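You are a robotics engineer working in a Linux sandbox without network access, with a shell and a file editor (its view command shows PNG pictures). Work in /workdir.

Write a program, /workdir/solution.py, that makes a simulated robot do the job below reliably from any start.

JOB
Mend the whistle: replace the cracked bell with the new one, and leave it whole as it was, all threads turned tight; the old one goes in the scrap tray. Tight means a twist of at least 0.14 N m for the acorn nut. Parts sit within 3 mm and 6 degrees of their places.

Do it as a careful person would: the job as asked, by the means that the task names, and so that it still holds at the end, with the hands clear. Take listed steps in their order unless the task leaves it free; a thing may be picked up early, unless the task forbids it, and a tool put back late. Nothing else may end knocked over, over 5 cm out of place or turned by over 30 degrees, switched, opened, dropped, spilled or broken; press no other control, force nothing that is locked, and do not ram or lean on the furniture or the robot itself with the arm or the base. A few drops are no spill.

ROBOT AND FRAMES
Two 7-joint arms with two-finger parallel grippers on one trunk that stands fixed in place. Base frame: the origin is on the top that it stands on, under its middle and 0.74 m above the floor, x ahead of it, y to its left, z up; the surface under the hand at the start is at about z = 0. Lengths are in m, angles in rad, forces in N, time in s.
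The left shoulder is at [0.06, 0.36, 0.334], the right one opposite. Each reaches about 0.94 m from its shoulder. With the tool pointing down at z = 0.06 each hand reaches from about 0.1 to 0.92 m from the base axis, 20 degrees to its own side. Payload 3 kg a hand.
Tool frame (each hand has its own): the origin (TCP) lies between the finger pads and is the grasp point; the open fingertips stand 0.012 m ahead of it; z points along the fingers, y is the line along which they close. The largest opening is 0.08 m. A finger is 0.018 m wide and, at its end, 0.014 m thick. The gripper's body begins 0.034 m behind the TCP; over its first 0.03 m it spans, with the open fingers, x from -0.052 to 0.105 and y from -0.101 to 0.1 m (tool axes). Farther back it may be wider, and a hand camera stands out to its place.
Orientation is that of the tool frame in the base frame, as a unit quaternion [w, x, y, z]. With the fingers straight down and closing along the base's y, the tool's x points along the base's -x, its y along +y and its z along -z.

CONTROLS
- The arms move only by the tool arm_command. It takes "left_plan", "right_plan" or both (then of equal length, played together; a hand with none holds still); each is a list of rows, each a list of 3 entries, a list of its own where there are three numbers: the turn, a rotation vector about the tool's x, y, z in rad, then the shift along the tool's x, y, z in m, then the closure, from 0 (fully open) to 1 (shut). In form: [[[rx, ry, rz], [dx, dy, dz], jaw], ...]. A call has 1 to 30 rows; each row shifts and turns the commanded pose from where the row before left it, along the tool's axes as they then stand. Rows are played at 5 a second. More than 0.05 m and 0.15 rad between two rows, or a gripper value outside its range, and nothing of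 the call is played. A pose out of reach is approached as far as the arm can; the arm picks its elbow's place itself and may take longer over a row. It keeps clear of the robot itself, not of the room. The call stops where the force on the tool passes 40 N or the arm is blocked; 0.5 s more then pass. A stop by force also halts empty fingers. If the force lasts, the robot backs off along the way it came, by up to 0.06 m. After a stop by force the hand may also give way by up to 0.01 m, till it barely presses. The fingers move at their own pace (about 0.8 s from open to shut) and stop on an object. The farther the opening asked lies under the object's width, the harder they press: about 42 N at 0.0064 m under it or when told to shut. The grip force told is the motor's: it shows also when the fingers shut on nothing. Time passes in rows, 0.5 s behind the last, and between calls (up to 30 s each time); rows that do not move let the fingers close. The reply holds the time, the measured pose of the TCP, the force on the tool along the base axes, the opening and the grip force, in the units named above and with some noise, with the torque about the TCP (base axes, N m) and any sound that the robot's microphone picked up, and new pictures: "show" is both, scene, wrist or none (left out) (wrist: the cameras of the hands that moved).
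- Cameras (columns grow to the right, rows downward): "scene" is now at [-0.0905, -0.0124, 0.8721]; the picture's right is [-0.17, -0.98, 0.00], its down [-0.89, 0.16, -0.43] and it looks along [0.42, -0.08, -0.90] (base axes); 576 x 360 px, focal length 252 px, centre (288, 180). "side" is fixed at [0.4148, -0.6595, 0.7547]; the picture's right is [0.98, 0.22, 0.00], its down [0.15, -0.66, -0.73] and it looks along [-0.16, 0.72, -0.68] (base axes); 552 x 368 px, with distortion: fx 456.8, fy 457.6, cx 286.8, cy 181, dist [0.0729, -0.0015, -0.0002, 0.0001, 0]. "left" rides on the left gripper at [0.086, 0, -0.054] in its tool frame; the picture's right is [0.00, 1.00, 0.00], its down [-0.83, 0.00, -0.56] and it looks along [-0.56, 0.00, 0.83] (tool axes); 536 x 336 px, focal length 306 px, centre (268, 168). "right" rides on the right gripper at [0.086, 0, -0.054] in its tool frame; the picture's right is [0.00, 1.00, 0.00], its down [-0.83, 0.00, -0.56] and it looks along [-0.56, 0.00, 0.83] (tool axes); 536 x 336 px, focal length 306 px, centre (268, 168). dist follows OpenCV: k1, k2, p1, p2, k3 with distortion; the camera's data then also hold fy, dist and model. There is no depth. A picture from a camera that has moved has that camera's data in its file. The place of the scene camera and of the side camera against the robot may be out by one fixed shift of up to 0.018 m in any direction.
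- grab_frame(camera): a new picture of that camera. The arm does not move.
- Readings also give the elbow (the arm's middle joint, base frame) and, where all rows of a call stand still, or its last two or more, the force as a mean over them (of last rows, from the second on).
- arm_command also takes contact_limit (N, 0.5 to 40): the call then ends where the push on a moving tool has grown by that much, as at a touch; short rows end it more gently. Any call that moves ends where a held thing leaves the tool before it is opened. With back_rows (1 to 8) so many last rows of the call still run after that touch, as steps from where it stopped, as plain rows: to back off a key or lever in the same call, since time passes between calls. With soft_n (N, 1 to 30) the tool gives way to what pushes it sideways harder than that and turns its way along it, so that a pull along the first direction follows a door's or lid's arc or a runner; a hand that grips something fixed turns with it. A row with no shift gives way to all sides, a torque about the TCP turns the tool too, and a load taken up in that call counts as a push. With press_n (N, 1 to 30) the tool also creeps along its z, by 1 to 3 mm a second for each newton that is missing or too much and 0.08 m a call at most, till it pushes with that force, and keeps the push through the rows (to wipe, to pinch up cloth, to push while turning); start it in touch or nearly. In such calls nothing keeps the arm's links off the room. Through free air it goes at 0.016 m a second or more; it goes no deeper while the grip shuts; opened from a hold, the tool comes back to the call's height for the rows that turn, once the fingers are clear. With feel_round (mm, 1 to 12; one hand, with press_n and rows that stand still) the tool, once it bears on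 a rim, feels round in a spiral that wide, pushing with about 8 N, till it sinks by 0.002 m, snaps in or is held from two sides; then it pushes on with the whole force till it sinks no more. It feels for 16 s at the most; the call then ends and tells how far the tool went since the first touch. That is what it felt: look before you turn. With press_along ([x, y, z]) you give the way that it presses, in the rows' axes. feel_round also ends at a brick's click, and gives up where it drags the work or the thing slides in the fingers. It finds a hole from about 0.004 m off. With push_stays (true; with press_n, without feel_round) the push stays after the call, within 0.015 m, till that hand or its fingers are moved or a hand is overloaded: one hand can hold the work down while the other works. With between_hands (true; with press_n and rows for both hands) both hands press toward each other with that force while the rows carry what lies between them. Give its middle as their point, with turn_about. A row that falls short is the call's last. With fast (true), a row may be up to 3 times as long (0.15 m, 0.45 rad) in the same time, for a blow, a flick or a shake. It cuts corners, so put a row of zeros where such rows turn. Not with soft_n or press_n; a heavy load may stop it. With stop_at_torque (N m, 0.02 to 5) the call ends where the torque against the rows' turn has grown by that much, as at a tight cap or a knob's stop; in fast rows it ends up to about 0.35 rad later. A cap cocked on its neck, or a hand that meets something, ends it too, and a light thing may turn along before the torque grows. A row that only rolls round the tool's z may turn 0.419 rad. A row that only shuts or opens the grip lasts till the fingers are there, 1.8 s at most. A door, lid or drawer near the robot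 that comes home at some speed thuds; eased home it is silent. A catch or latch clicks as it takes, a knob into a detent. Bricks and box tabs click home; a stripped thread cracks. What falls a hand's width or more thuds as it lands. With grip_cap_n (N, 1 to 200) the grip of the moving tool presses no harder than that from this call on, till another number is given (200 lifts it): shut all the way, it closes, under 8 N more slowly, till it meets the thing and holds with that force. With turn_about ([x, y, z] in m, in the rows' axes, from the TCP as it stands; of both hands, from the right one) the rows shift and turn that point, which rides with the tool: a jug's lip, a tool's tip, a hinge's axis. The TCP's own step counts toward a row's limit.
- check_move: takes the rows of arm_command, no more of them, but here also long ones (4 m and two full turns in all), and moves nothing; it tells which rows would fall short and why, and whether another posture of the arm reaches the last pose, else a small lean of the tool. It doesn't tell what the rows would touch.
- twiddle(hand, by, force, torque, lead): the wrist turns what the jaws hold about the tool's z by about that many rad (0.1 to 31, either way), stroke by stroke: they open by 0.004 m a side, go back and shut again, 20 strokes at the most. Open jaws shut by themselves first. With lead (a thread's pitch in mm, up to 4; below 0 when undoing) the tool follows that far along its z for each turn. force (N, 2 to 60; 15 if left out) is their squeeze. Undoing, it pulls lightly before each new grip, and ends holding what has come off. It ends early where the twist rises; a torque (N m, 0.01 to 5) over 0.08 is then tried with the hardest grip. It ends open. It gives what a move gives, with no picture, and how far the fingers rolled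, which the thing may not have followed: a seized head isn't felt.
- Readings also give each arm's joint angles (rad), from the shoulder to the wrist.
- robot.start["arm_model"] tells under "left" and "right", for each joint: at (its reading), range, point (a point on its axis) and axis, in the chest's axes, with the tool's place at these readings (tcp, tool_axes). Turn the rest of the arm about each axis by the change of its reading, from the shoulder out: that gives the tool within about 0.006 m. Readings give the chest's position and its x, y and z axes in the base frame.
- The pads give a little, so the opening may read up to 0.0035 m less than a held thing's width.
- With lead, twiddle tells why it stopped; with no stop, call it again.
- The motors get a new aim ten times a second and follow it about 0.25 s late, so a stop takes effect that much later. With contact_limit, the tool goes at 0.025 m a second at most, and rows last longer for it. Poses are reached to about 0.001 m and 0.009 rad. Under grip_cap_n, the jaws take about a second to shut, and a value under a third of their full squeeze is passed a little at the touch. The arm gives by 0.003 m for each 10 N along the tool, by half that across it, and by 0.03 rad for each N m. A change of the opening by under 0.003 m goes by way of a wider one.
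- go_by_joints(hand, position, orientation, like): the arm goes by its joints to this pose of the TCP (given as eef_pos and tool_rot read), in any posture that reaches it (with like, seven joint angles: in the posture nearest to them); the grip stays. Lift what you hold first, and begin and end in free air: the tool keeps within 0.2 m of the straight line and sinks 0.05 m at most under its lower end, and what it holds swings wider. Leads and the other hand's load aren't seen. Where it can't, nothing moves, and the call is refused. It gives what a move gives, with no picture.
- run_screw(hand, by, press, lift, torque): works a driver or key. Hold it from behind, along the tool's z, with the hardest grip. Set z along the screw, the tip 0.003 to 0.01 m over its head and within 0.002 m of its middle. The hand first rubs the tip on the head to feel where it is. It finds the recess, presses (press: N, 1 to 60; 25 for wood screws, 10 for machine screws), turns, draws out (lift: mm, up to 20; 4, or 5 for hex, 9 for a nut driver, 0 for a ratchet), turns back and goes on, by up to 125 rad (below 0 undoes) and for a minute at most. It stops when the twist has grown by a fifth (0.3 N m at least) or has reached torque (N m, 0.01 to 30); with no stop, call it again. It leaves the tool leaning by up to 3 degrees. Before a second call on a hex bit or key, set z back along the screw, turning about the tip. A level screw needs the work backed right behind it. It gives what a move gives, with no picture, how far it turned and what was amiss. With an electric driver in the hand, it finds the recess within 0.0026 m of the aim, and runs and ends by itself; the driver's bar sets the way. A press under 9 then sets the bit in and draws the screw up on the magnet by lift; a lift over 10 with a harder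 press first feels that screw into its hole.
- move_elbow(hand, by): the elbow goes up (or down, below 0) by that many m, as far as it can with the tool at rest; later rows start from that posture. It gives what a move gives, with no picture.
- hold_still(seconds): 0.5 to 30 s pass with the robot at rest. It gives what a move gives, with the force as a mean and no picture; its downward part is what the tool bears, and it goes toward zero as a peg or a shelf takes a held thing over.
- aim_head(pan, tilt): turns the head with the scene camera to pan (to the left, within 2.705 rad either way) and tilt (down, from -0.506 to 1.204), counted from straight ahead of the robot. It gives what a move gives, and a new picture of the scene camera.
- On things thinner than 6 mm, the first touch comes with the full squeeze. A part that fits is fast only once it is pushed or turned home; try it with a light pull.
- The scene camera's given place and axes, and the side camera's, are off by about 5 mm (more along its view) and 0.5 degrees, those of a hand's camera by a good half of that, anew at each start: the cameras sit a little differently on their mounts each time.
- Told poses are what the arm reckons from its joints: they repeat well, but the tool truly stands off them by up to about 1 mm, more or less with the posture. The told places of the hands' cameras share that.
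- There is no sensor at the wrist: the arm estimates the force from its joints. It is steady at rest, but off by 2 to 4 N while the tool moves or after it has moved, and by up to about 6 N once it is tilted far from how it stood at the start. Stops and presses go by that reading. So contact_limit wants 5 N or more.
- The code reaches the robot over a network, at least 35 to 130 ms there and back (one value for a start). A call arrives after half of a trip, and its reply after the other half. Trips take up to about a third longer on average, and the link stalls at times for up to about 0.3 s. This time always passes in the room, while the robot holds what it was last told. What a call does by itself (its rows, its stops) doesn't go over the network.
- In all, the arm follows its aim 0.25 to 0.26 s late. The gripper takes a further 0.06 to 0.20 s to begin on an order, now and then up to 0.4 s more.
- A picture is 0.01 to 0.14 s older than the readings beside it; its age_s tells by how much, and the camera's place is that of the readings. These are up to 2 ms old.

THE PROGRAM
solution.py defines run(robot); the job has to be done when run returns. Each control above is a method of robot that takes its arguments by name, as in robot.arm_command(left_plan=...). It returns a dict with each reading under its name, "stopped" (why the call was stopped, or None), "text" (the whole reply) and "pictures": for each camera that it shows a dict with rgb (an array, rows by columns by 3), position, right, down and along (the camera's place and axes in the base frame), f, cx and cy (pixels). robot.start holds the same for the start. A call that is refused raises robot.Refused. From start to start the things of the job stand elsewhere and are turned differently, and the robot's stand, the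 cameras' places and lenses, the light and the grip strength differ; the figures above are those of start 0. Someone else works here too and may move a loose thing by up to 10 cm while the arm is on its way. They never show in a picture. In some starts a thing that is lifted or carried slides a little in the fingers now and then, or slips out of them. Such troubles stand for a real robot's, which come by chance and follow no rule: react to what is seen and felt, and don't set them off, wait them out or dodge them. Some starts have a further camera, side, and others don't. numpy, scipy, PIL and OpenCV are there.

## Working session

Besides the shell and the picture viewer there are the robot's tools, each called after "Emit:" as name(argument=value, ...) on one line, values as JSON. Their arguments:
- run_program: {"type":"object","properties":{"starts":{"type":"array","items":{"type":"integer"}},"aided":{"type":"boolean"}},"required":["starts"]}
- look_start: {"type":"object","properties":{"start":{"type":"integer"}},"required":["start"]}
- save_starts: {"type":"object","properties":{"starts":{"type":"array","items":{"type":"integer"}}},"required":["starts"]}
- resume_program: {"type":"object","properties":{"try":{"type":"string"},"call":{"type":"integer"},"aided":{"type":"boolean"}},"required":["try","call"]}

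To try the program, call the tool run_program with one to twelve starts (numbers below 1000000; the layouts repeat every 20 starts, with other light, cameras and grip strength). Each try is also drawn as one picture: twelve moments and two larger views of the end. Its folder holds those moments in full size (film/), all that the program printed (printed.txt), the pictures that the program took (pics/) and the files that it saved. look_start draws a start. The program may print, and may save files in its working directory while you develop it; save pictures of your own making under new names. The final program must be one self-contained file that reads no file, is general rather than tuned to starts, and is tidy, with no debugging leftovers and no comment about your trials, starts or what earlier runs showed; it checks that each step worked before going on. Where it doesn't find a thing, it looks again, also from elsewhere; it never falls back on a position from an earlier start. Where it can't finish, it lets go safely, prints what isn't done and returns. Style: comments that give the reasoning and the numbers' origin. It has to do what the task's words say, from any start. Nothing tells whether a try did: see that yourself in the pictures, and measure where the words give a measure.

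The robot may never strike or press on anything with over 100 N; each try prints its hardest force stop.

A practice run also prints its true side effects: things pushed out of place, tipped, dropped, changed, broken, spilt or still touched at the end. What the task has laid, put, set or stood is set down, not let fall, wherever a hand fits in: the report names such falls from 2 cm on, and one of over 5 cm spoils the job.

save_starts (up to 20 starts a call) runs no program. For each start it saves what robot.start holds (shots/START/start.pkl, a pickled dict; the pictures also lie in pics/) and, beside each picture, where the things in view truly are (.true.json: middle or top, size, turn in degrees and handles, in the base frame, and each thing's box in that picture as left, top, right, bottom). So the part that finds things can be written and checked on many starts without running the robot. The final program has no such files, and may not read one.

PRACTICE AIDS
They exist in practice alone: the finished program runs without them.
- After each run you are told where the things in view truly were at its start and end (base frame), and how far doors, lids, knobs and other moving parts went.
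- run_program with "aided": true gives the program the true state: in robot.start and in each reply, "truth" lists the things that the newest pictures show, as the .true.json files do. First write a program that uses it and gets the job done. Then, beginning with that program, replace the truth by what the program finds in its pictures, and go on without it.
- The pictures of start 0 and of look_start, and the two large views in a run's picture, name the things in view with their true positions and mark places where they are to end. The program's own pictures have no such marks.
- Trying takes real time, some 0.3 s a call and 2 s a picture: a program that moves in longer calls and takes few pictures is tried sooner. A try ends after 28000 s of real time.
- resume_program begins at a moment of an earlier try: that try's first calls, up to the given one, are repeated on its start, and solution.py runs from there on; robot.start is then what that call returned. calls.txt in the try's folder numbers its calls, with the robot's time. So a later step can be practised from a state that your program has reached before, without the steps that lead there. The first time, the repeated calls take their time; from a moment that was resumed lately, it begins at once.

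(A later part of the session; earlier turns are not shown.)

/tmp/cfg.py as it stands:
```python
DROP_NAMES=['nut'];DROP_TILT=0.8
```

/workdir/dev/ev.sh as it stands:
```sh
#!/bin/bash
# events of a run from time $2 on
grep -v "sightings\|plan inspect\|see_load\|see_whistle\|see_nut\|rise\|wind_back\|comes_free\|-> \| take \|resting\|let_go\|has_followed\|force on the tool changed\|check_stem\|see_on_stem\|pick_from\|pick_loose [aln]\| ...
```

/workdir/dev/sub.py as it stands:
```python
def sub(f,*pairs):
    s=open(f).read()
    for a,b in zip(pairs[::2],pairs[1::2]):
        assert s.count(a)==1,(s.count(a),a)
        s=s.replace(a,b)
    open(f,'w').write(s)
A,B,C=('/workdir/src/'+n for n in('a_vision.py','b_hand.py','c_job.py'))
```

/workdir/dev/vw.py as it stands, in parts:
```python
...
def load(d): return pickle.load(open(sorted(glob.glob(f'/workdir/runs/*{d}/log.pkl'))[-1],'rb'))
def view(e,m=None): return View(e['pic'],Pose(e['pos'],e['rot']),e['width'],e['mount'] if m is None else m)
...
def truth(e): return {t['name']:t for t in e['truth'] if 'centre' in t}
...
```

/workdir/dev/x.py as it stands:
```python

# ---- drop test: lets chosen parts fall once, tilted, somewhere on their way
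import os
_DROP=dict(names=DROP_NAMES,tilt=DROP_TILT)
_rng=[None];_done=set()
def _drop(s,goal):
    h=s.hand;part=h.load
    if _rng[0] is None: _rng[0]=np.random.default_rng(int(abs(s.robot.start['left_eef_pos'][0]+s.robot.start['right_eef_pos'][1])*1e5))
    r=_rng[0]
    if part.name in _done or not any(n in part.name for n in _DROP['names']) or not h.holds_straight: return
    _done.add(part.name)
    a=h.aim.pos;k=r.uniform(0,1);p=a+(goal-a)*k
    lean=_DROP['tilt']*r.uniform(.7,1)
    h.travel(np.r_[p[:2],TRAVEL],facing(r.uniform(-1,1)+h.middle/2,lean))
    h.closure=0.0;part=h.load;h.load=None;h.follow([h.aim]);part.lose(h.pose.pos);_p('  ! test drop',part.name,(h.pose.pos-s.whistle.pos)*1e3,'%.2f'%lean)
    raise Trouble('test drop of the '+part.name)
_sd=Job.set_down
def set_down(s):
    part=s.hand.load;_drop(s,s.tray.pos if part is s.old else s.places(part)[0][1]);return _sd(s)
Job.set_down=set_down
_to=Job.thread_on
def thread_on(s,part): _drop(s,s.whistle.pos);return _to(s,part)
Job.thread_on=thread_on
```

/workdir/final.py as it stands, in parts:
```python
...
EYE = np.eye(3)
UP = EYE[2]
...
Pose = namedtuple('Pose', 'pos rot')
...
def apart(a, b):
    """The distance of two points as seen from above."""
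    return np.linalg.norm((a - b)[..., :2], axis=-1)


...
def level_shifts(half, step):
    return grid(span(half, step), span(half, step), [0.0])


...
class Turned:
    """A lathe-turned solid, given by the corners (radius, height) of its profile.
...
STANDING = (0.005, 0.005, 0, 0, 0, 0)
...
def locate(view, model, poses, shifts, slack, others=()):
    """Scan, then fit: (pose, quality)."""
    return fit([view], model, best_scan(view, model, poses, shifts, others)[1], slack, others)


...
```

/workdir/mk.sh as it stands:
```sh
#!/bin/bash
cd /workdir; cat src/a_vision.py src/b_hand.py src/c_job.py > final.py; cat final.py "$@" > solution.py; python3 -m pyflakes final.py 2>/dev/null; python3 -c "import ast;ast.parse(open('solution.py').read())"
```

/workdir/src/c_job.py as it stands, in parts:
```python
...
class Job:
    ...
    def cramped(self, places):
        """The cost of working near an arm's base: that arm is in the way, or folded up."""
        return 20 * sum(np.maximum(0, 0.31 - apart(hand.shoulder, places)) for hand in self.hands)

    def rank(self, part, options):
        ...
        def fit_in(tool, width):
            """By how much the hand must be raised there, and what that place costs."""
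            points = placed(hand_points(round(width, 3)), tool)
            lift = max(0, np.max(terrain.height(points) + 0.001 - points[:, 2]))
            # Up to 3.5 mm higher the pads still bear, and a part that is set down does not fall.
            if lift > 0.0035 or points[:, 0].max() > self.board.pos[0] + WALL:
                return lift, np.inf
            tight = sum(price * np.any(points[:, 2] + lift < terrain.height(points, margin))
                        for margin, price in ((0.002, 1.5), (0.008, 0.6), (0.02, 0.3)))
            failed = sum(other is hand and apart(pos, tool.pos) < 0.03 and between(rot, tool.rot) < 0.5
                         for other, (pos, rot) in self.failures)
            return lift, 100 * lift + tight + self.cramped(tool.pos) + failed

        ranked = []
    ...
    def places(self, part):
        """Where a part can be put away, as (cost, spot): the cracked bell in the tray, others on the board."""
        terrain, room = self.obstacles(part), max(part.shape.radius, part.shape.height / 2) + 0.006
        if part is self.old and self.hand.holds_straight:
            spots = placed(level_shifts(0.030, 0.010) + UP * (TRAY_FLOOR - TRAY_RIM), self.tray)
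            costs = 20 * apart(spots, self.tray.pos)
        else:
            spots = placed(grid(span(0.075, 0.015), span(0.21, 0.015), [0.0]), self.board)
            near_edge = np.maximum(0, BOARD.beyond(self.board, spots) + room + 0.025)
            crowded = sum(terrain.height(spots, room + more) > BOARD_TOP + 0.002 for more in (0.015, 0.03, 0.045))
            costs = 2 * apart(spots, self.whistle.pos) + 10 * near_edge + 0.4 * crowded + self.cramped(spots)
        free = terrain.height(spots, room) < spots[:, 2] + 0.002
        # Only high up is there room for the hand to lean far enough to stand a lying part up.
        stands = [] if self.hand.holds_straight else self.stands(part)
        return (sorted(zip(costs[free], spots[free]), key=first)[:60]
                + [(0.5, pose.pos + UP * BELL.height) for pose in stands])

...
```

Emit:
run_program(starts=[7,12,9], aided=true)

```text
start 7: the program ran to its end; ended at 668 s after 470 calls; force stops 0; side effects: none; picture: runs/042_start7/film.png
truly, at the start (base frame, m): new bell middle [0.312, 0.233, 0.036], turned -141.0 degrees; lock collar middle [0.26, 0.07, 0.147], turned -90.0 degrees; acorn nut middle [0.26, 0.07, 0.167], turned -90.0 degrees; cracked bell middle [0.26, 0.07, 0.116], turned -90.0 degrees; scrap tray top [0.25, -0.08, 0.013], turned 90.0 degrees; leaflet middle [0.465, -0.009, 0.133], turned -90.0 degrees; whistle body middle [0.26, 0.069, 0.085], turned -90.0 degrees; scrap tray middle [0.25, -0.08, 0.023], turned -90.0 degrees
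truly, at the end (base frame, m): new bell middle [0.312, 0.233, 0.036], turned -141.0 degrees; lock collar middle [0.311, 0.162, 0.014], turned 135.0 degrees; acorn nut middle [0.36, 0.11, 0.011], turned -88.0 degrees; cracked bell middle [0.25, -0.08, 0.04], turned -111.0 degrees; scrap tray top [0.25, -0.08, 0.013], turned 90.0 degrees
Trouble: test drop of the acorn nut.
Trouble: the left hand has no way to handle the acorn nut there.
Trouble: the left hand has no way to handle the acorn nut there.
Trouble: the right hand has no way to handle the acorn nut there.
Trouble: the right hand has no way to handle the acorn nut there.
Trouble: the left hand has no way to handle the acorn nut there.
Trouble: the right hand has no way to handle the acorn nut there.
Trouble: the left hand has no way to handle the acorn nut there.
Trouble: the right hand has no way to handle the acorn nut there.
Trouble: the left hand has no way to handle the acorn nut there.
Not done: the new bell is not fitted; the lock collar is not fitted; the acorn nut is not fitted; the acorn nut is not tightened.

start 12: the program ran to its end; ended at 1171 s after 801 calls; force stops 0; side effects: none; picture: runs/042_start12/film.png
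truly, at the start (base frame, m): new bell middle [0.341, 0.152, 0.036], turned 153.0 degrees; lock collar middle [0.26, 0.02, 0.147], turned -90.0 degrees; acorn nut middle [0.26, 0.02, 0.167], turned -90.0 degrees; cracked bell middle [0.26, 0.02, 0.116], turned -90.0 degrees; scrap tray top [0.25, -0.13, 0.013], turned 90.0 degrees; leaflet middle [0.511, -0.028, 0.133], turned -89.0 degrees; scrap tray middle [0.25, -0.13, 0.023], turned -90.0 degrees; whistle body middle [0.26, 0.019, 0.085], turned -90.0 degrees
truly, at the end (base frame, m): new bell middle [0.262, 0.021, 0.116], turned 170.0 degrees; lock collar middle [0.262, 0.021, 0.147], turned -79.0 degrees; acorn nut middle [0.262, 0.02, 0.167], turned -133.0 degrees; cracked bell middle [0.25, -0.126, 0.04], turned -95.0 degrees; scrap tray top [0.25, -0.13, 0.013], turned 90.0 degrees
Trouble: test drop of the acorn nut.
Trouble: the acorn nut is not where it was put.
The whistle is mended.

start 9: the program ran to its end; ended at 1251 s after 857 calls; force stops 0; side effects: none; picture: runs/042_start9/film.png
truly, at the start (base frame, m): new bell middle [0.217, -0.017, 0.036], turned -102.0 degrees; lock collar middle [0.31, -0.08, 0.147], turned -90.0 degrees; acorn nut middle [0.31, -0.08, 0.167], turned -90.0 degrees; cracked bell middle [0.31, -0.08, 0.116], turned -90.0 degrees; scrap tray top [0.3, -0.23, 0.013], turned 90.0 degrees; leaflet middle [0.532, -0.015, 0.133], turned -90.0 degrees; whistle body middle [0.31, -0.081, 0.085], turned -90.0 degrees; scrap tray middle [0.3, -0.23, 0.023], turned -90.0 degrees; whistle board middle [0.3, -0.08, 0.005], turned -90.0 degrees
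truly, at the end (base frame, m): new bell middle [0.306, -0.082, 0.116], turned -105.0 degrees; lock collar middle [0.307, -0.082, 0.147], turned -85.0 degrees; acorn nut middle [0.307, -0.082, 0.167], turned 45.0 degrees; cracked bell middle [0.301, -0.23, 0.04], turned -111.0 degrees; scrap tray top [0.3, -0.23, 0.013], turned 90.0 degrees; scrap tray middle [0.3, -0.23, 0.023], turned -90.0 degrees
Trouble: test drop of the acorn nut.
Trouble: the acorn nut is not where it was.
Trouble: the left hand stopped 162 mm short of its aim.
Trouble: the left hand stopped 162 mm short of its aim.
The whistle is mended.
```

```bash
cd /workdir && dev/ev.sh 042_start9 330 200 | grep -v "hold\|^[0-9]* inspect\|crown\|^[0-9]* set_down\|recover" | awk '!/fit #/ || /q 0.[4-9]/'| cut -c1-125 | sed -n 1,26p; grep posture runs/042_start9/dbg.txt | sed 's/   */ /g' | head -8; grep -A3 "! go" runs/042_start9/dbg.txt | sed 's/   */ /g' | cut -c1-200 | grep "go "; echo;  dev/ev.sh 042_start12 330 200 | grep -v "hold\|^[0-9]* inspect\|crown\|^[0-9]* set_down\|recover" | awk '!/fit #/ || /q 0.[4-9]/'| cut -c1-125 | sed -n 1,20p;  grep "fit.*inspect" runs/042_start7/dbg.txt; python3 dev/vw.py 042_start7 1.2 $(grep "fit.*inspect" runs/042_start7/dbg.txt | tail -1 | sed 's/.*#\([0-9]*\) .*/\1/' | awk '{print $1-1,$1}')
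```

```text
335 calibrate left
358 fit #39 calibrate whistle body q 0.69 [307.7 -82.7 84.2] err [-0.3 0.3 -0.8] tilt 0/0
396 fit #43 inspect acorn nut q 0.68 [289.6 -49.9 37.5] err [-0.4 0.1 -0.5] tilt 0/0
396 put_away acorn nut left
396 plan pick_loose cost 5.0 [286.1 -46.3 38.5] yaw -46 lean -40 0
421 ! pick_loose the acorn nut is not where it was
421 ! put_away the acorn nut is not where it was
430 find acorn nut left
470 fit #49 inspect acorn nut q 0.66 [289.4 -49.9 37.5] err [-0.6 0.1 -0.5] tilt 0/0
470 put_away acorn nut left
470 plan pick_loose cost 6.0 [285.9 -46.3 38.5] yaw -46 lean -40 0
498 plan set_down cost 0.5 [211.6 -15.3 78.6] yaw -23 lean -40 0.00 0
526 ! go travel left [210.6 -15. 154. ] to [210.8 -14.2 316.4] [2.726, -1.335, -1.534, 2.841, -2.096, 1.684, 2.054] t: 525.6
526 ! inspect the left hand stopped 162 mm short of its aim
526 ! set_down the left hand stopped 162 mm short of its aim
526 ! put_away the left hand stopped 162 mm short of its aim
531 find acorn nut left
534 ! go travel left [210.6 -15. 154. ] to [210.6 -15. 316.4] [2.726, -1.335, -1.534, 2.841, -2.096, 1.684, 2.054] t: 533.6
534 ! find the left hand stopped 162 mm short of its aim
546 find acorn nut left
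597 fit #56 inspect acorn nut q 0.66 [218.3 -18.4 78. ] err [-0.7 -0.4 0. ] tilt 0/0
597 put_away acorn nut right
597 plan pick_loose cost 0.0 [218.3 -18.4 76.2] yaw 11 lean 0 0
623 plan set_down cost 0.2 [330.3 39.7 22.2] yaw 23 lean -0 0.00 0
647 fit #62 set_down acorn nut q 0.88 [330.7 39.3 24. ] err [-0.3 0.3 0. ] tilt 0/0
647 put_away lock collar right
0 posture left [ 0.6 -0. 0.1 1.9 0. 1.2 0.7] [ 0.6 -0. 0.1 1.9 0. 1.2 0.7] t: 0.9
321 posture right [0.3 0. 0.4 2.3 0.3 1.4 0.4] [0.3 0. 0.4 2.3 0.3 1.4 0.4] t: 322.0
330 posture left [-0.1 0.1 -1.1 1.8 0.1 1.3 -0.2] [-0.1 0.1 -1. 1.9 0.1 1.3 -0.2] t: 330.7
522 posture left [ 2.7 -1.5 -1.6 2.9 -2.2 1.8 2. ] [ 2.7 -1.3 -1.6 2.8 -2.1 1.7 2.1] t: 523.1
539 posture left [ 2.7 -1.3 -1.5 2.8 -2.1 1.7 2.1] [ 2.7 -1.3 -1.5 2.8 -2.1 1.7 2.1] t: 540.0
551 posture left [ 2.7 -0.7 -1.5 1.8 -0.2 1.6 1.3] [ 2.7 -0.3 -1.7 1.8 0.1 1.6 1. ] t: 561.8
570 posture right [-0.5 0.1 -0.6 1.8 0. 1.3 -0.2] [-0.5 0.1 -0.6 1.8 0. 1.3 -0.2] t: 570.6
694 posture right [ 0.4 0.4 0.7 2.4 -0.7 0.4 1.3] [ 1. 0.3 0.1 2.5 -0.2 0.3 0.9] t: 696.3
526 ! go travel left [210.6 -15. 154. ] to [210.8 -14.2 316.4] [2.726, -1.335, -1.534, 2.841, -2.096, 1.684, 2.054] t: 525.6
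534 ! go travel left [210.6 -15. 154. ] to [210.6 -15. 316.4] [2.726, -1.335, -1.534, 2.841, -2.096, 1.684, 2.054] t: 533.6

330 find acorn nut right
344 calibrate left
365 fit #39 calibrate whistle body q 0.80 [260.8 17.7 84.2] err [-0.2 -1.3 -0.8] tilt 0/0
418 fit #43 inspect acorn nut q 0.88 [323.3 68.9 18.3] err [ 0.3 -0.1 -0.7] tilt 104/104
418 put_away acorn nut right
433 plan pick_loose cost 8.3 [323.3 68.9 23.5] yaw -128 lean -11 0
459 plan set_down cost 6.0 [175.5 78.7 24.4] yaw -69 lean -0 1.57 1
521 fit #48 inspect acorn nut q 0.89 [175.3 77. 18.4] err [ 0.3 0. -0.6] tilt 101/104
521 put_away acorn nut right
521 plan pick_loose cost 3.8 [177. 77.5 24.8] yaw 16 lean -29 0
552 plan set_down cost 1.6 [341.4 157.6 79.6] yaw 92 lean 56 0.30 0
605 fit #53 inspect acorn nut q 0.45 [341.8 155. 78. ] err [0.8 0. 0. ] tilt 0/0
605 ! set_down the acorn nut is not where it was put
605 ! put_away the acorn nut is not where it was put
614 find acorn nut right
664 fit #56 inspect acorn nut q 0.74 [341.8 153.3 78. ] err [ 0.8 -1.7 0. ] tilt 0/0
664 put_away acorn nut left
664 plan pick_loose cost 0.0 [341.8 153.3 76.2] yaw -23 lean 0 0
688 plan set_down cost 0.9 [264.5 124.7 22.1] yaw 46 lean -0 0.00 0
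713 fit #62 set_down acorn nut q 0.84 [264.8 124.7 24. ] err [ 0.8 -1.3 0. ] tilt 0/0
76    fit #8 inspect new bell q 0.89 [312.4 233.5  36. ] err [ 0.4  0.5 -0. ] tilt 0/0
418    fit #43 inspect acorn nut q 0.89 [360.1 110.9  11.5] err [ 0.1 -0.1  0.5] tilt 114/113
```

View /tmp/a.png

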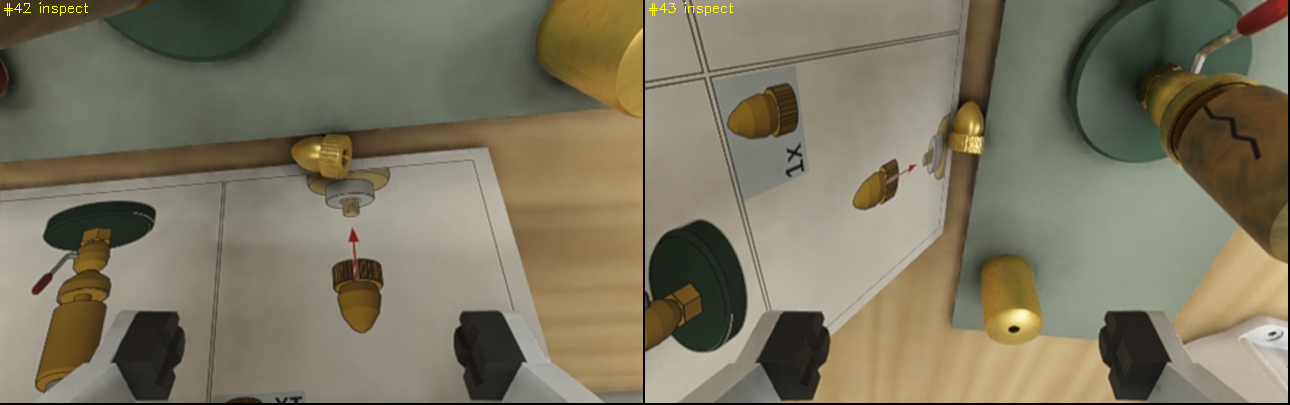

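```bash
cd /workdir && cat > /tmp/q.py <<'E'
import sys;sys.path.insert(0,'/workdir/dev')
from vw import *
def mk(a,b): return Turned((0, 0), (10.9, 0), (10.9, 9.3,a), (8.5, 10.5,b), (9.2, 15), (8.4, 20), (5.9, 25),(3.1, 28.5), (1, 30), (0, 30))
V={'now':mk(None,None),'k':mk('edge',None),'n':mk(None,'edge'),'kn':mk('edge','edge')}
import collections
R=collections.defaultdict(list)
for d in ('041_start1','041_start7','041_start12','042_start12','042_start9','039_start4'):
    for k,e in enumerate(load(d)):
        if not e['truth'] or e['tag'] not in('inspect','measure','measured_grip','see_nut','set_down'):continue
        t=truth(e).get('acorn nut')
        if not t or t['tilt']>2: continue
        c=np.array(t['centre'])
        if apart(c,e['pos'])>0.02 or e['width']<0.025: continue
        kind='stem' if c[2]>.15 else 'crown' if c[2]>.07 else 'base' if c[2]>.03 else 'board'
        if kind=='stem' and k%4: continue
        v=view(e);row=[]
        for n,s in V.items():
            p0=Pose(c-UP*.015,EYE)
            p,q=locate(v,[(s,0.)],[p0],level_shifts(.002,.0005),STANDING);row+=[q,np.linalg.norm(p.pos-p0.pos)*1e3]
        R[kind].append(row)
for k,r in R.items():
    r=np.array(r);print(k,len(r))
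    for i,n in enumerate(V): print('   ',n,'q min/10/med',np.quantile(r[:,2*i],[0,.1,.5]),'err med/max',np.quantile(r[:,2*i+1],[.5,1]))
E
python3 /tmp/q.py
```

```text
stem 62
    now q min/10/med [0.73 0.81 0.89] err med/max [0.95 2.32]
    k q min/10/med [0.68 0.74 0.81] err med/max [0.93 2.28]
    n q min/10/med [0.71 0.76 0.82] err med/max [0.93 2.32]
    kn q min/10/med [0.66 0.72 0.78] err med/max [0.93 2.28]
crown 45
    now q min/10/med [0.48 0.52 0.7 ] err med/max [1.32 2.44]
    k q min/10/med [0.37 0.56 0.67] err med/max [1.4  2.76]
    n q min/10/med [0.47 0.57 0.71] err med/max [1.37 2.92]
    kn q min/10/med [0.42 0.58 0.68] err med/max [1.4  2.72]
board 26
    now q min/10/med [0.5  0.63 0.83] err med/max [1.2  2.29]
    k q min/10/med [0.65 0.68 0.8 ] err med/max [1.09 2.23]
    n q min/10/med [0.5  0.57 0.77] err med/max [1.31 2.36]
    kn q min/10/med [0.6  0.64 0.75] err med/max [1.12 2.23]
base 8
    now q min/10/med [0.73 0.74 0.79] err med/max [0.93 2.07]
    k q min/10/med [0.6  0.62 0.7 ] err med/max [1.   3.17]
    n q min/10/med [0.63 0.63 0.74] err med/max [0.79 1.34]
    kn q min/10/med [0.55 0.56 0.71] err med/max [1.   2.01]
```

```bash
cd /workdir && cat > /tmp/e.py <<'E'
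import sys;sys.path.insert(0,'/workdir/dev')
from sub import *
sub(C,'''            return lift, 100 * lift + tight + self.cramped(tool.pos) + failed
''','''            wrist = tool.pos - 0.21 * tool.rot[:, 2]
            return lift, 100 * lift + tight + self.cramped(tool.pos) + 2 * self.cramped(wrist) + failed
''')
E
python3 /tmp/e.py; ./mk.sh dev/probe.py
```

```text
(no output)
```

Emit:
run_program(starts=[100,101,102,103,104,105,106,107,108,109], aided=true)

```text
start 100: the program ran to its end; ended at 826 s after 603 calls; force stops 0; side effects: none; picture: runs/043_start100/film.png
truly, at the start (base frame, m): new bell middle [0.321, 0.167, 0.036], turned 61.0 degrees; lock collar middle [0.36, 0.02, 0.147], turned -90.0 degrees; acorn nut middle [0.36, 0.02, 0.167], turned -90.0 degrees; cracked bell middle [0.36, 0.02, 0.116], turned -90.0 degrees; scrap tray top [0.35, -0.13, 0.013], turned 90.0 degrees; leaflet middle [0.584, -0.082, 0.133], turned -88.0 degrees; scrap tray middle [0.35, -0.13, 0.023], turned -90.0 degrees; whistle body middle [0.36, 0.019, 0.085], turned -90.0 degrees
truly, at the end (base frame, m): new bell middle [0.362, 0.021, 0.116], turned 34.0 degrees; lock collar middle [0.361, 0.021, 0.147], turned -86.0 degrees; acorn nut middle [0.361, 0.021, 0.167], turned 25.0 degrees; cracked bell middle [0.35, -0.129, 0.04], turned -66.0 degrees; scrap tray top [0.351, -0.13, 0.013], turned 90.0 degrees
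The whistle is mended.

start 101: the program ran to its end; ended at 821 s after 617 calls; force stops 0; side effects: none; picture: runs/043_start101/film.png
truly, at the start (base frame, m): new bell middle [0.323, 0.314, 0.036], turned 28.0 degrees; lock collar middle [0.36, 0.12, 0.147], turned -90.0 degrees; acorn nut middle [0.36, 0.12, 0.167], turned -90.0 degrees; cracked bell middle [0.36, 0.12, 0.116], turned -90.0 degrees; scrap tray top [0.35, -0.03, 0.013], turned 90.0 degrees; leaflet middle [0.587, 0.097, 0.133], turned -94.0 degrees; scrap tray middle [0.35, -0.03, 0.023], turned -90.0 degrees; whistle body middle [0.36, 0.119, 0.085], turned -90.0 degrees
truly, at the end (base frame, m): new bell middle [0.36, 0.12, 0.116], turned 26.0 degrees; lock collar middle [0.36, 0.12, 0.147], turned 179.0 degrees; acorn nut middle [0.36, 0.12, 0.167], turned 1.0 degrees; cracked bell middle [0.35, -0.031, 0.04], turned -64.0 degrees; scrap tray top [0.35, -0.03, 0.013], turned 90.0 degrees
The whistle is mended.

start 102: the program ran to its end; ended at 779 s after 610 calls; force stops 0; side effects: none; picture: runs/043_start102/film.png
truly, at the start (base frame, m): new bell middle [0.376, 0.206, 0.036], turned -106.0 degrees; lock collar middle [0.31, 0.07, 0.147], turned -90.0 degrees; acorn nut middle [0.31, 0.07, 0.167], turned -90.0 degrees; cracked bell middle [0.31, 0.07, 0.116], turned -90.0 degrees; scrap tray top [0.3, -0.08, 0.013], turned 90.0 degrees; leaflet middle [0.547, 0.078, 0.133], turned -82.0 degrees; whistle body middle [0.31, 0.069, 0.085], turned -90.0 degrees; scrap tray middle [0.3, -0.08, 0.023], turned -90.0 degrees
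truly, at the end (base frame, m): new bell middle [0.311, 0.07, 0.116], turned -131.0 degrees; lock collar middle [0.311, 0.07, 0.147], turned -103.0 degrees; acorn nut middle [0.311, 0.07, 0.167], turned 11.0 degrees; cracked bell middle [0.3, -0.079, 0.04], turned -67.0 degrees; scrap tray top [0.3, -0.08, 0.013], turned 90.0 degrees
The whistle is mended.

start 103: the program ran to its end; ended at 879 s after 656 calls; force stops 0; side effects: none; picture: runs/043_start103/film.png
truly, at the start (base frame, m): new bell middle [0.184, 0.168, 0.036], turned 73.0 degrees; lock collar middle [0.26, 0.07, 0.147], turned -90.0 degrees; acorn nut middle [0.26, 0.07, 0.167], turned -90.0 degrees; cracked bell middle [0.26, 0.07, 0.116], turned -90.0 degrees; scrap tray top [0.25, -0.08, 0.013], turned 90.0 degrees; leaflet middle [0.477, 0.027, 0.133], turned -93.0 degrees; whistle body middle [0.26, 0.069, 0.085], turned -90.0 degrees; scrap tray middle [0.25, -0.08, 0.023], turned -90.0 degrees
truly, at the end (base frame, m): new bell middle [0.259, 0.068, 0.116], turned 104.0 degrees; lock collar middle [0.259, 0.069, 0.147], turned -81.0 degrees; acorn nut middle [0.259, 0.068, 0.167], turned 27.0 degrees; cracked bell middle [0.25, -0.08, 0.04], turned -65.0 degrees; scrap tray top [0.25, -0.08, 0.013], turned 90.0 degrees
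The whistle is mended.

start 104: the program ran to its end; ended at 788 s after 615 calls; force stops 0; side effects: none; picture: runs/043_start104/film.png
truly, at the start (base frame, m): new bell middle [0.369, 0.185, 0.036], turned -175.0 degrees; lock collar middle [0.36, 0.02, 0.147], turned -90.0 degrees; acorn nut middle [0.36, 0.02, 0.167], turned -90.0 degrees; cracked bell middle [0.36, 0.02, 0.116], turned -90.0 degrees; scrap tray top [0.35, -0.13, 0.013], turned 90.0 degrees; leaflet middle [0.58, 0.047, 0.133], turned -94.0 degrees
truly, at the end (base frame, m): new bell middle [0.359, 0.019, 0.116], turned 158.0 degrees; lock collar middle [0.36, 0.02, 0.147], turned -171.0 degrees; acorn nut middle [0.36, 0.02, 0.167], turned 23.0 degrees; cracked bell middle [0.348, -0.127, 0.04], turned -65.0 degrees; scrap tray top [0.35, -0.129, 0.013], turned 90.0 degrees
The whistle is mended.

start 105: the program ran to its end; ended at 833 s after 615 calls; force stops 0; side effects: none; picture: runs/043_start105/film.png
truly, at the start (base frame, m): new bell middle [0.349, 0.24, 0.036], turned 144.0 degrees; lock collar middle [0.36, 0.02, 0.147], turned -90.0 degrees; acorn nut middle [0.36, 0.02, 0.167], turned -90.0 degrees; cracked bell middle [0.36, 0.02, 0.116], turned -90.0 degrees; scrap tray top [0.35, -0.13, 0.013], turned 90.0 degrees; leaflet middle [0.585, 0.053, 0.133], turned -95.0 degrees; scrap tray middle [0.35, -0.13, 0.023], turned -90.0 degrees; whistle body middle [0.36, 0.019, 0.085], turned -90.0 degrees; whistle board middle [0.35, 0.02, 0.005], turned -90.0 degrees
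truly, at the end (base frame, m): new bell middle [0.36, 0.02, 0.116], turned 119.0 degrees; lock collar middle [0.36, 0.02, 0.147], turned -163.0 degrees; acorn nut middle [0.36, 0.02, 0.167], turned 28.0 degrees; cracked bell middle [0.349, -0.129, 0.04], turned -68.0 degrees; scrap tray top [0.35, -0.13, 0.013], turned 90.0 degrees
The whistle is mended.

start 106: the program ran to its end; ended at 807 s after 570 calls; force stops 0; side effects: none; picture: runs/043_start106/film.png
truly, at the start (base frame, m): new bell middle [0.369, 0.118, 0.036], turned 115.0 degrees; lock collar middle [0.36, -0.08, 0.147], turned -90.0 degrees; acorn nut middle [0.36, -0.08, 0.167], turned -90.0 degrees; cracked bell middle [0.36, -0.08, 0.116], turned -90.0 degrees; scrap tray top [0.35, -0.23, 0.013], turned 90.0 degrees; leaflet middle [0.573, -0.206, 0.133], turned -87.0 degrees; scrap tray middle [0.35, -0.23, 0.023], turned -90.0 degrees; whistle body middle [0.36, -0.081, 0.085], turned -90.0 degrees
truly, at the end (base frame, m): new bell middle [0.359, -0.081, 0.116], turned 88.0 degrees; lock collar middle [0.359, -0.082, 0.147], turned -24.0 degrees; acorn nut middle [0.359, -0.081, 0.167], turned 21.0 degrees; cracked bell middle [0.352, -0.231, 0.04], turned -63.0 degrees; scrap tray top [0.351, -0.23, 0.013], turned 90.0 degrees; leaflet middle [0.573, -0.206, 0.133], turned -87.0 degrees; scrap tray middle [0.351, -0.23, 0.023], turned -90.0 degrees
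The whistle is mended.

start 107: the program ran to its end; ended at 816 s after 574 calls; force stops 0; side effects: none; picture: runs/043_start107/film.png
truly, at the start (base frame, m): new bell middle [0.312, 0.233, 0.036], turned -141.0 degrees; lock collar middle [0.26, 0.07, 0.147], turned -90.0 degrees; acorn nut middle [0.26, 0.07, 0.167], turned -90.0 degrees; cracked bell middle [0.26, 0.07, 0.116], turned -90.0 degrees; scrap tray top [0.25, -0.08, 0.013], turned 90.0 degrees; leaflet middle [0.465, -0.009, 0.133], turned -90.0 degrees; scrap tray middle [0.25, -0.08, 0.023], turned -90.0 degrees; whistle body middle [0.26, 0.069, 0.085], turned -90.0 degrees; whistle board middle [0.25, 0.07, 0.005], turned -90.0 degrees
truly, at the end (base frame, m): new bell middle [0.261, 0.07, 0.116], turned -166.0 degrees; lock collar middle [0.26, 0.071, 0.147], turned 108.0 degrees; acorn nut middle [0.26, 0.071, 0.167], turned 26.0 degrees; cracked bell middle [0.25, -0.08, 0.04], turned -66.0 degrees; scrap tray top [0.251, -0.079, 0.013], turned 90.0 degrees
The whistle is mended.

start 108: the program ran to its end; ended at 834 s after 620 calls; force stops 0; side effects: none; picture: runs/043_start108/film.png
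truly, at the start (base frame, m): new bell middle [0.273, 0.135, 0.036], turned 80.0 degrees; lock collar middle [0.21, -0.03, 0.147], turned -90.0 degrees; acorn nut middle [0.21, -0.03, 0.167], turned -90.0 degrees; cracked bell middle [0.21, -0.03, 0.116], turned -90.0 degrees; scrap tray top [0.2, -0.18, 0.013], turned 90.0 degrees; leaflet middle [0.445, 0.035, 0.133], turned -99.0 degrees
truly, at the end (base frame, m): new bell middle [0.208, -0.028, 0.116], turned 43.0 degrees; lock collar middle [0.209, -0.028, 0.147], turned -102.0 degrees; acorn nut middle [0.208, -0.028, 0.167], turned 14.0 degrees; cracked bell middle [0.219, -0.169, 0.04], turned -110.0 degrees; scrap tray top [0.2, -0.18, 0.013], turned 90.0 degrees
The whistle is mended.

start 109: the program ran to its end; ended at 903 s after 600 calls; force stops 0; side effects: none; picture: runs/043_start109/film.png
truly, at the start (base frame, m): new bell middle [0.217, -0.017, 0.036], turned -102.0 degrees; lock collar middle [0.31, -0.08, 0.147], turned -90.0 degrees; acorn nut middle [0.31, -0.08, 0.167], turned -90.0 degrees; cracked bell middle [0.31, -0.08, 0.116], turned -90.0 degrees; scrap tray top [0.3, -0.23, 0.013], turned 90.0 degrees; leaflet middle [0.532, -0.016, 0.133], turned -90.0 degrees
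truly, at the end (base frame, m): new bell middle [0.31, -0.08, 0.116], turned -127.0 degrees; lock collar middle [0.31, -0.081, 0.147], turned -89.0 degrees; acorn nut middle [0.311, -0.08, 0.167], turned 20.0 degrees; cracked bell middle [0.32, -0.219, 0.04], turned -112.0 degrees; scrap tray top [0.3, -0.23, 0.013], turned 90.0 degrees; scrap tray middle [0.3, -0.23, 0.023], turned -90.0 degrees
Trouble: the acorn nut is not where it was.
The whistle is mended.
```

```bash
cd /workdir; python3 dev/sum.py 043 q | cut -c1-200; grep -h crown runs/043*/dbg.txt | sed 's/   */ /g' | head -8
```

```text
043_start100 grip 37.2  short 0 | -0.10 125.0 -1.0 ; -0.27 123.0 -1.0 ; -0.20 119.0 -1.0 ; -0.22 118.0 -1.0 ; -0.19 117.0 -2.0 [1.5 0.8]
043_start101 grip 32.5  short 0 | 0.17 100.0 2.0 ; 0.19 99.0 2.0 ; 0.22 90.0 2.0 ; 0.08 91.0 1.0 ; 0.27 90.0 1.0 [0.4 0.1]
043_start102 grip 22.1  short 0 | 0.06 107.0 0.0 ; 0.02 105.0 -1.0 ; -0.10 104.0 -1.0 ; -0.19 104.0 -2.0 ; -0.13 103.0 -2.0 [0.7 0. ]
043_start103 grip 40.9  short 0 | -0.03 125.0 2.0 ; 0.01 124.0 1.0 ; 0.03 118.0 1.0 ; -0.09 118.0 0.0 ; 0.09 117.0 0.0 [-0.8 -1.4]
043_start104 grip 42.9  short 0 | -0.18 128.0 1.0 ; -0.17 128.0 0.0 ; -0.07 115.0 0.0 ; -0.05 115.0 0.0 ; -0.13 114.0 -1.0 [-0.5 -0.2]
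043_start105 grip 35.8  short 0 | -0.12 130.0 -1.0 ; 0.16 128.0 -2.0 ; 0.22 122.0 -2.0 ; 0.16 121.0 -2.0 ; 0.26 120.0 -2.0 [ 0.3 -0.1]
043_start106 grip 40.3  short 0 | 0.19 125.0 2.0 ; 0.20 125.0 0.0 ; 0.18 118.0 0.0 ; 0.19 112.0 0.0 ; -0.42 111.0 0.0 [-0.8 -1.5]
043_start107 grip 39.9  short 0 | 0.18 126.0 0.0 ; 0.04 125.0 -1.0 ; 0.15 119.0 -1.0 ; 0.08 118.0 -1.0 ; 0.05 117.0 -1.0 [0.1 0.3]
043_start108 grip 27.5 left short 0 | 0.00 121.0 -7.0 ; 0.21 119.0 -9.0 ; 0.12 115.0 -9.0 ; 0.27 115.0 -10.0 ; 0.09 115.0 -11.0 [-1.9  1.8]
043_start109 grip 33.1 left short 0 | -0.48 122.0 0.0 ; -0.00 118.0 0.0 ; 0.13 112.0 0.0 ; 0.04 112.0 -1.0 ; 0.11 111.0 -1.0 [ 0.3 -0.8]
     586   ! pick_loose the acorn nut is not where it was
     586   ! put_on the acorn nut is not where it was
calibrate whistle body 12 low [(0.69, 'start101#4'), (0.73, 'start109#47')] maxerr (1.4, 'start108#47') | off []
find_whistle whistle body 6 low [(0.58, 'start102#0'), (0.62, 'start105#0')] maxerr (2.9, 'start106#0') | off [(0.72, 3, 'start108#0'), (0.63, 6, 'start104#0')]
has_followed acorn nut 10 low [(0.74, 'start104#37'), (0.75, 'start108#37')] maxerr (1.4, 'start109#37') | off []
has_followed bell 23 low [(0.64, 'start101#48'), (0.65, 'start101#49')] maxerr (1.8, 'start100#54') | off []
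has_followed lock collar 20 low [(0.65, 'start107#42'), (0.71, 'start101#42')] maxerr (2.0, 'start100#60') | off []
inspect acorn nut 1 low [(0.88, 'start109#69')] maxerr (1.0, 'start109#69') | off []
inspect new bell 11 low [(0.8, 'start101#8'), (0.83, 'start105#8')] maxerr (1.3, 'start108#8') | off []
look_over cracked bell 10 low [(0.79, 'start101#86'), (0.81, 'start102#87')] maxerr (2.3, 'start100#85') | off []
measured_grip acorn nut 20 low [(0.81, 'start101#64'), (0.82, 'start107#63')] maxerr (1.6, 'start105#64') | off [(0.02, 95, 'start109#66')]
measured_grip lock collar 20 low [(0.69, 'start101#58'), (0.73, 'start104#57')] maxerr (1.6, 'start105#59') | off []
measured_grip new bell 22 low [(0.73, 'start100#51'), (0.81, 'start101#52')] maxerr (1.5, 'start108#55') | off []
see_frame leaflet 4 low [(0.73, 'start101#5'), (0.82, 'start108#5')] maxerr (2.3, 'start107#5') | off [(0.83, 7, 'start102#5'), (0.8, 3, 'start103#5')]
see_frame scrap tray 30 low [(0.68, 'start105#5'), (0.68, 'start103#91')] maxerr (2.9, 'start102#87') | off []
see_frame whistle board 10 low [(0.83, 'start101#5'), (0.86, 'start103#5')] maxerr (1.7, 'start108#5') | off []
see_load acorn nut 40 low [(0.22, 'start103#71'), (0.3, 'start102#36')] maxerr (2.0, 'start108#36') | off []
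see_load bell 44 low [(0.3, 'start108#51'), (0.45, 'start107#53')] maxerr (2.1, 'start108#51') | off []
see_load lock collar 40 low [(0.23, 'start104#59'), (0.25, 'start101#41')] maxerr (2.2, 'start107#41') | off []
see_nut acorn nut 309 low [(0.77, 'start101#83'), (0.77, 'start107#10')] maxerr (1.8, 'start100#26') | off []
see_on_stem acorn nut 20 low [(0.75, 'start101#85'), (0.76, 'start102#86')] maxerr (1.6, 'start100#84') | off []
see_on_stem bell 20 low [(0.69, 'start101#44'), (0.72, 'start109#48')] maxerr (1.7, 'start106#44') | off []
see_on_stem lock collar 20 low [(0.71, 'start101#39'), (0.73, 'start101#62')] maxerr (1.9, 'start100#61') | off []
see_resting_load acorn nut 140 low [(0.47, 'start104#13'), (0.59, 'start107#64')] maxerr (2.4, 'start108#13') | off []
see_resting_load bell 23 low [(0.54, 'start108#49'), (0.64, 'start101#45')] maxerr (1.6, 'start100#45') | off []
see_resting_load lock collar 20 low [(0.42, 'start101#40'), (0.42, 'start105#40')] maxerr (1.9, 'start108#40') | off []
see_whistle whistle body 407 low [(0.6, 'start101#44'), (0.6, 'start101#56')] maxerr (2.9, 'start108#1') | off [(0.77, 3, 'start108#44'), (0.74, 3, 'start106#1')]
set_down acorn nut 10 low [(0.82, 'start103#38'), (0.86, 'start100#38')] maxerr (1.7, 'start102#38') | off []
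set_down cracked bell 10 low [(0.73, 'start101#50'), (0.81, 'start108#53')] maxerr (1.3, 'start100#49') | off []
set_down lock collar 10 low [(0.7, 'start101#43'), (0.73, 'start104#43')] maxerr (1.6, 'start107#43') | off []
sightings acorn nut 1 low [(0.74, 'start109#67')] maxerr (1.1, 'start109#67') | off [(0.64, 253, 'start109#67'), (0.55, 392, 'start109#67')]
sightings new bell 12 low [(0.72, 'start109#6'), (0.85, 'start101#6')] maxerr (2.1, 'start108#6') | off [(0.68, 174, 'start105#6'), (0.67, 279, 'start108#6')]
75 crown 1 ['0.82 14/47', '-0.90 49/40']
75 crown 1 ['0.82 13/63', '-0.90 33/29']
74 crown 1 ['0.80 9/51', '-0.88 37/32']
74 crown 1 ['0.64 5/54', '-0.77 28/27']
72 crown 1 ['0.83 13/48', '-0.91 45/39']
72 crown 1 ['0.82 13/58', '-0.90 39/30']
71 crown 1 ['0.92 19/54', '-0.95 65/53']
71 crown 1 ['0.64 12/73', '-0.77 33/34']
```

```bash
cd /workdir && cat > /tmp/e.py <<'E'
import sys;sys.path.insert(0,'/workdir/dev')
from sub import *
sub(C,'costs = 20 * apart(spots, self.tray.pos)','costs = 100 * apart(spots, self.tray.pos)')
E
python3 /tmp/e.py; echo "DROP_NAMES=['collar','cracked','new'];DROP_TILT=0.4" > /tmp/cfg.py; ./mk.sh dev/probe.py /tmp/cfg.py dev/x.py
```

```text
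(no output)
```

Emit:
run_program(starts=[110,111,112,113], aided=true)

```text
start 110: the program ran to its end; ended at 3066 s after 1719 calls; force stops 0; side effects: none; picture: runs/044_start110/film.png
truly, at the start (base frame, m): new bell middle [0.211, 0.24, 0.036], turned 125.0 degrees; lock collar middle [0.26, 0.07, 0.147], turned -90.0 degrees; acorn nut middle [0.26, 0.07, 0.167], turned -90.0 degrees; cracked bell middle [0.26, 0.07, 0.116], turned -90.0 degrees; scrap tray top [0.25, -0.08, 0.013], turned 90.0 degrees; leaflet middle [0.511, 0.142, 0.133], turned -91.0 degrees
truly, at the end (base frame, m): new bell middle [0.252, -0.079, 0.04], turned 166.0 degrees; lock collar middle [0.256, 0.071, 0.142], turned -143.0 degrees; acorn nut middle [0.248, -0.078, 0.082], turned -96.0 degrees; cracked bell middle [0.397, 0.064, 0.021], turned 179.0 degrees; scrap tray top [0.249, -0.082, 0.013], turned 91.0 degrees; scrap tray middle [0.249, -0.082, 0.023], turned -89.0 degrees; whistle body middle [0.256, 0.07, 0.085], turned -90.0 degrees; whistle board middle [0.249, 0.07, 0.005], turned -90.0 degrees; leaflet middle [0.511, 0.142, 0.133], turned -91.0 degrees
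Trouble: the new bell was not found.
Trouble: test drop of the lock collar.
Trouble: test drop of the cracked bell.
Trouble: the cracked bell slipped out of the fingers.
Trouble: the cracked bell is not where it was put.
Trouble: the cracked bell slipped out of the fingers.
Trouble: the lock collar does not sit on its seat.
Trouble: the lock collar is not where it was.
Trouble: the lock collar was not found.
Trouble: the right hand stopped 35 mm short of its aim.
Trouble: the left hand stopped 10 mm short of its aim.
Trouble: the whistle is not where it was.
Trouble: the whistle is not where it was.
Trouble: the whistle is not where it was.
Trouble: the whistle is not where it was.
Trouble: the acorn nut is not where it was.
Trouble: the whistle is not where it was.
Trouble: the whistle is not where it was.
Trouble: the whistle is not where it was.
Not done: the acorn nut is not fitted; the acorn nut is not tightened.

start 111: the program ran to its end; ended at 790 s after 511 calls; force stops 0; side effects: none; picture: runs/044_start111/film.png
truly, at the start (base frame, m): new bell middle [0.281, 0.283, 0.036], turned -159.0 degrees; lock collar middle [0.36, 0.12, 0.147], turned -90.0 degrees; acorn nut middle [0.36, 0.12, 0.167], turned -90.0 degrees; cracked bell middle [0.36, 0.12, 0.116], turned -90.0 degrees; scrap tray top [0.35, -0.03, 0.013], turned 90.0 degrees; leaflet middle [0.593, 0.022, 0.133], turned -93.0 degrees; whistle body middle [0.36, 0.119, 0.085], turned -90.0 degrees; whistle board middle [0.35, 0.12, 0.005], turned -90.0 degrees; scrap tray middle [0.35, -0.03, 0.023], turned -90.0 degrees
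truly, at the end (base frame, m): new bell middle [0.281, 0.283, 0.036], turned -159.0 degrees; lock collar middle [0.398, 0.289, 0.014], turned -83.0 degrees; acorn nut middle [0.38, 0.241, 0.024], turned -129.0 degrees; cracked bell middle [0.286, 0.06, 0.039], turned -15.0 degrees; scrap tray top [0.32, 0.067, 0.074], turned 155.0 degrees; scrap tray middle [0.316, 0.058, 0.074], turned -25.0 degrees; whistle body middle [0.361, 0.119, 0.085], turned -90.0 degrees; leaflet middle [0.593, 0.022, 0.133], turned -93.0 degrees; whistle board middle [0.35, 0.12, 0.005], turned -90.0 degrees
Trouble: test drop of the lock collar.
Trouble: test drop of the cracked bell.
Trouble: the right hand stopped 4 mm short of its aim.
Trouble: the right hand stopped 129 mm short of its aim.
Trouble: the right hand stopped 486 mm short of its aim.
Trouble: the right hand stopped 457 mm short of its aim.
Trouble: the right hand stopped 429 mm short of its aim.
Trouble: the right hand stopped 401 mm short of its aim.
Trouble: the right hand stopped 378 mm short of its aim.
Trouble: the right hand stopped 365 mm short of its aim.
Trouble: the right hand stopped 354 mm short of its aim.
Not done: the cracked bell is not in the scrap tray; the new bell is not fitted; the lock collar is not fitted; the acorn nut is not fitted; the acorn nut is not tightened.

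start 112: the program ran to its end; ended at 745 s after 498 calls; force stops 0; side effects: wh cracked on the floor; wh cracked was dropped, not set down; picture: runs/044_start112/film.png
truly, at the start (base frame, m): new bell middle [0.341, 0.152, 0.036], turned 153.0 degrees; lock collar middle [0.26, 0.02, 0.147], turned -90.0 degrees; acorn nut middle [0.26, 0.02, 0.167], turned -90.0 degrees; cracked bell middle [0.26, 0.02, 0.116], turned -90.0 degrees; scrap tray top [0.25, -0.13, 0.013], turned 90.0 degrees; leaflet middle [0.511, -0.029, 0.133], turned -89.0 degrees
truly, at the end (base frame, m): new bell middle [0.341, 0.153, 0.036], turned 153.0 degrees; lock collar middle [0.195, 0.07, 0.014], turned -81.0 degrees; acorn nut middle [0.267, 0.125, 0.024], turned -126.0 degrees; cracked bell middle [-0.535, -0.516, -0.719], turned -97.0 degrees; scrap tray top [0.25, -0.129, 0.013], turned 90.0 degrees
Trouble: test drop of the lock collar.
Trouble: test drop of the cracked bell.
Trouble: the right hand has no way to handle the cracked bell there.
Trouble: the left hand has no way to handle the cracked bell there.
Trouble: the left hand has no way to handle the cracked bell there.
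Trouble: the right hand has no way to handle the cracked bell there.
Trouble: the right hand has no way to handle the cracked bell there.
Trouble: the left hand has no way to handle the cracked bell there.
Trouble: the left hand has no way to handle the cracked bell there.
Trouble: the right hand has no way to handle the cracked bell there.
Trouble: the right hand has no way to handle the cracked bell there.
Not done: the cracked bell is not in the scrap tray; the new bell is not fitted; the lock collar is not fitted; the acorn nut is not fitted; the acorn nut is not tightened.

start 113: the program ran to its end; ended at 887 s after 583 calls; force stops 0; side effects: wh cracked was dropped, not set down; picture: runs/044_start113/film.png
truly, at the start (base frame, m): new bell middle [0.268, 0.256, 0.036], turned 159.0 degrees; lock collar middle [0.21, 0.07, 0.147], turned -90.0 degrees; acorn nut middle [0.21, 0.07, 0.167], turned -90.0 degrees; cracked bell middle [0.21, 0.07, 0.116], turned -90.0 degrees; scrap tray top [0.2, -0.08, 0.013], turned 90.0 degrees; leaflet middle [0.43, 0.178, 0.133], turned -93.0 degrees; whistle body middle [0.21, 0.069, 0.085], turned -90.0 degrees
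truly, at the end (base frame, m): new bell middle [0.268, 0.256, 0.036], turned 159.0 degrees; lock collar middle [0.169, 0.018, 0.014], turned -35.0 degrees; acorn nut middle [0.115, 0.06, 0.024], turned -141.0 degrees; cracked bell middle [0.127, 0.032, 0.04], turned -125.0 degrees; scrap tray top [0.2, -0.08, 0.013], turned 90.0 degrees
Trouble: the acorn nut slipped out of the fingers.
Trouble: test drop of the lock collar.
Trouble: test drop of the cracked bell.
Trouble: the left hand has no way to handle the lock collar there.
Trouble: the right hand has no way to handle the lock collar there.
Trouble: the right hand has no way to handle the lock collar there.
Trouble: the left hand has no way to handle the lock collar there.
Trouble: the right hand has no way to handle the lock collar there.
Trouble: the left hand has no way to handle the lock collar there.
Trouble: the right hand has no way to handle the lock collar there.
Trouble: the left hand has no way to handle the lock collar there.
Trouble: the right hand has no way to handle the lock collar there.
Not done: the cracked bell is not in the scrap tray; the new bell is not fitted; the lock collar is not fitted; the acorn nut is not fitted; the acorn nut is not tightened.
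```

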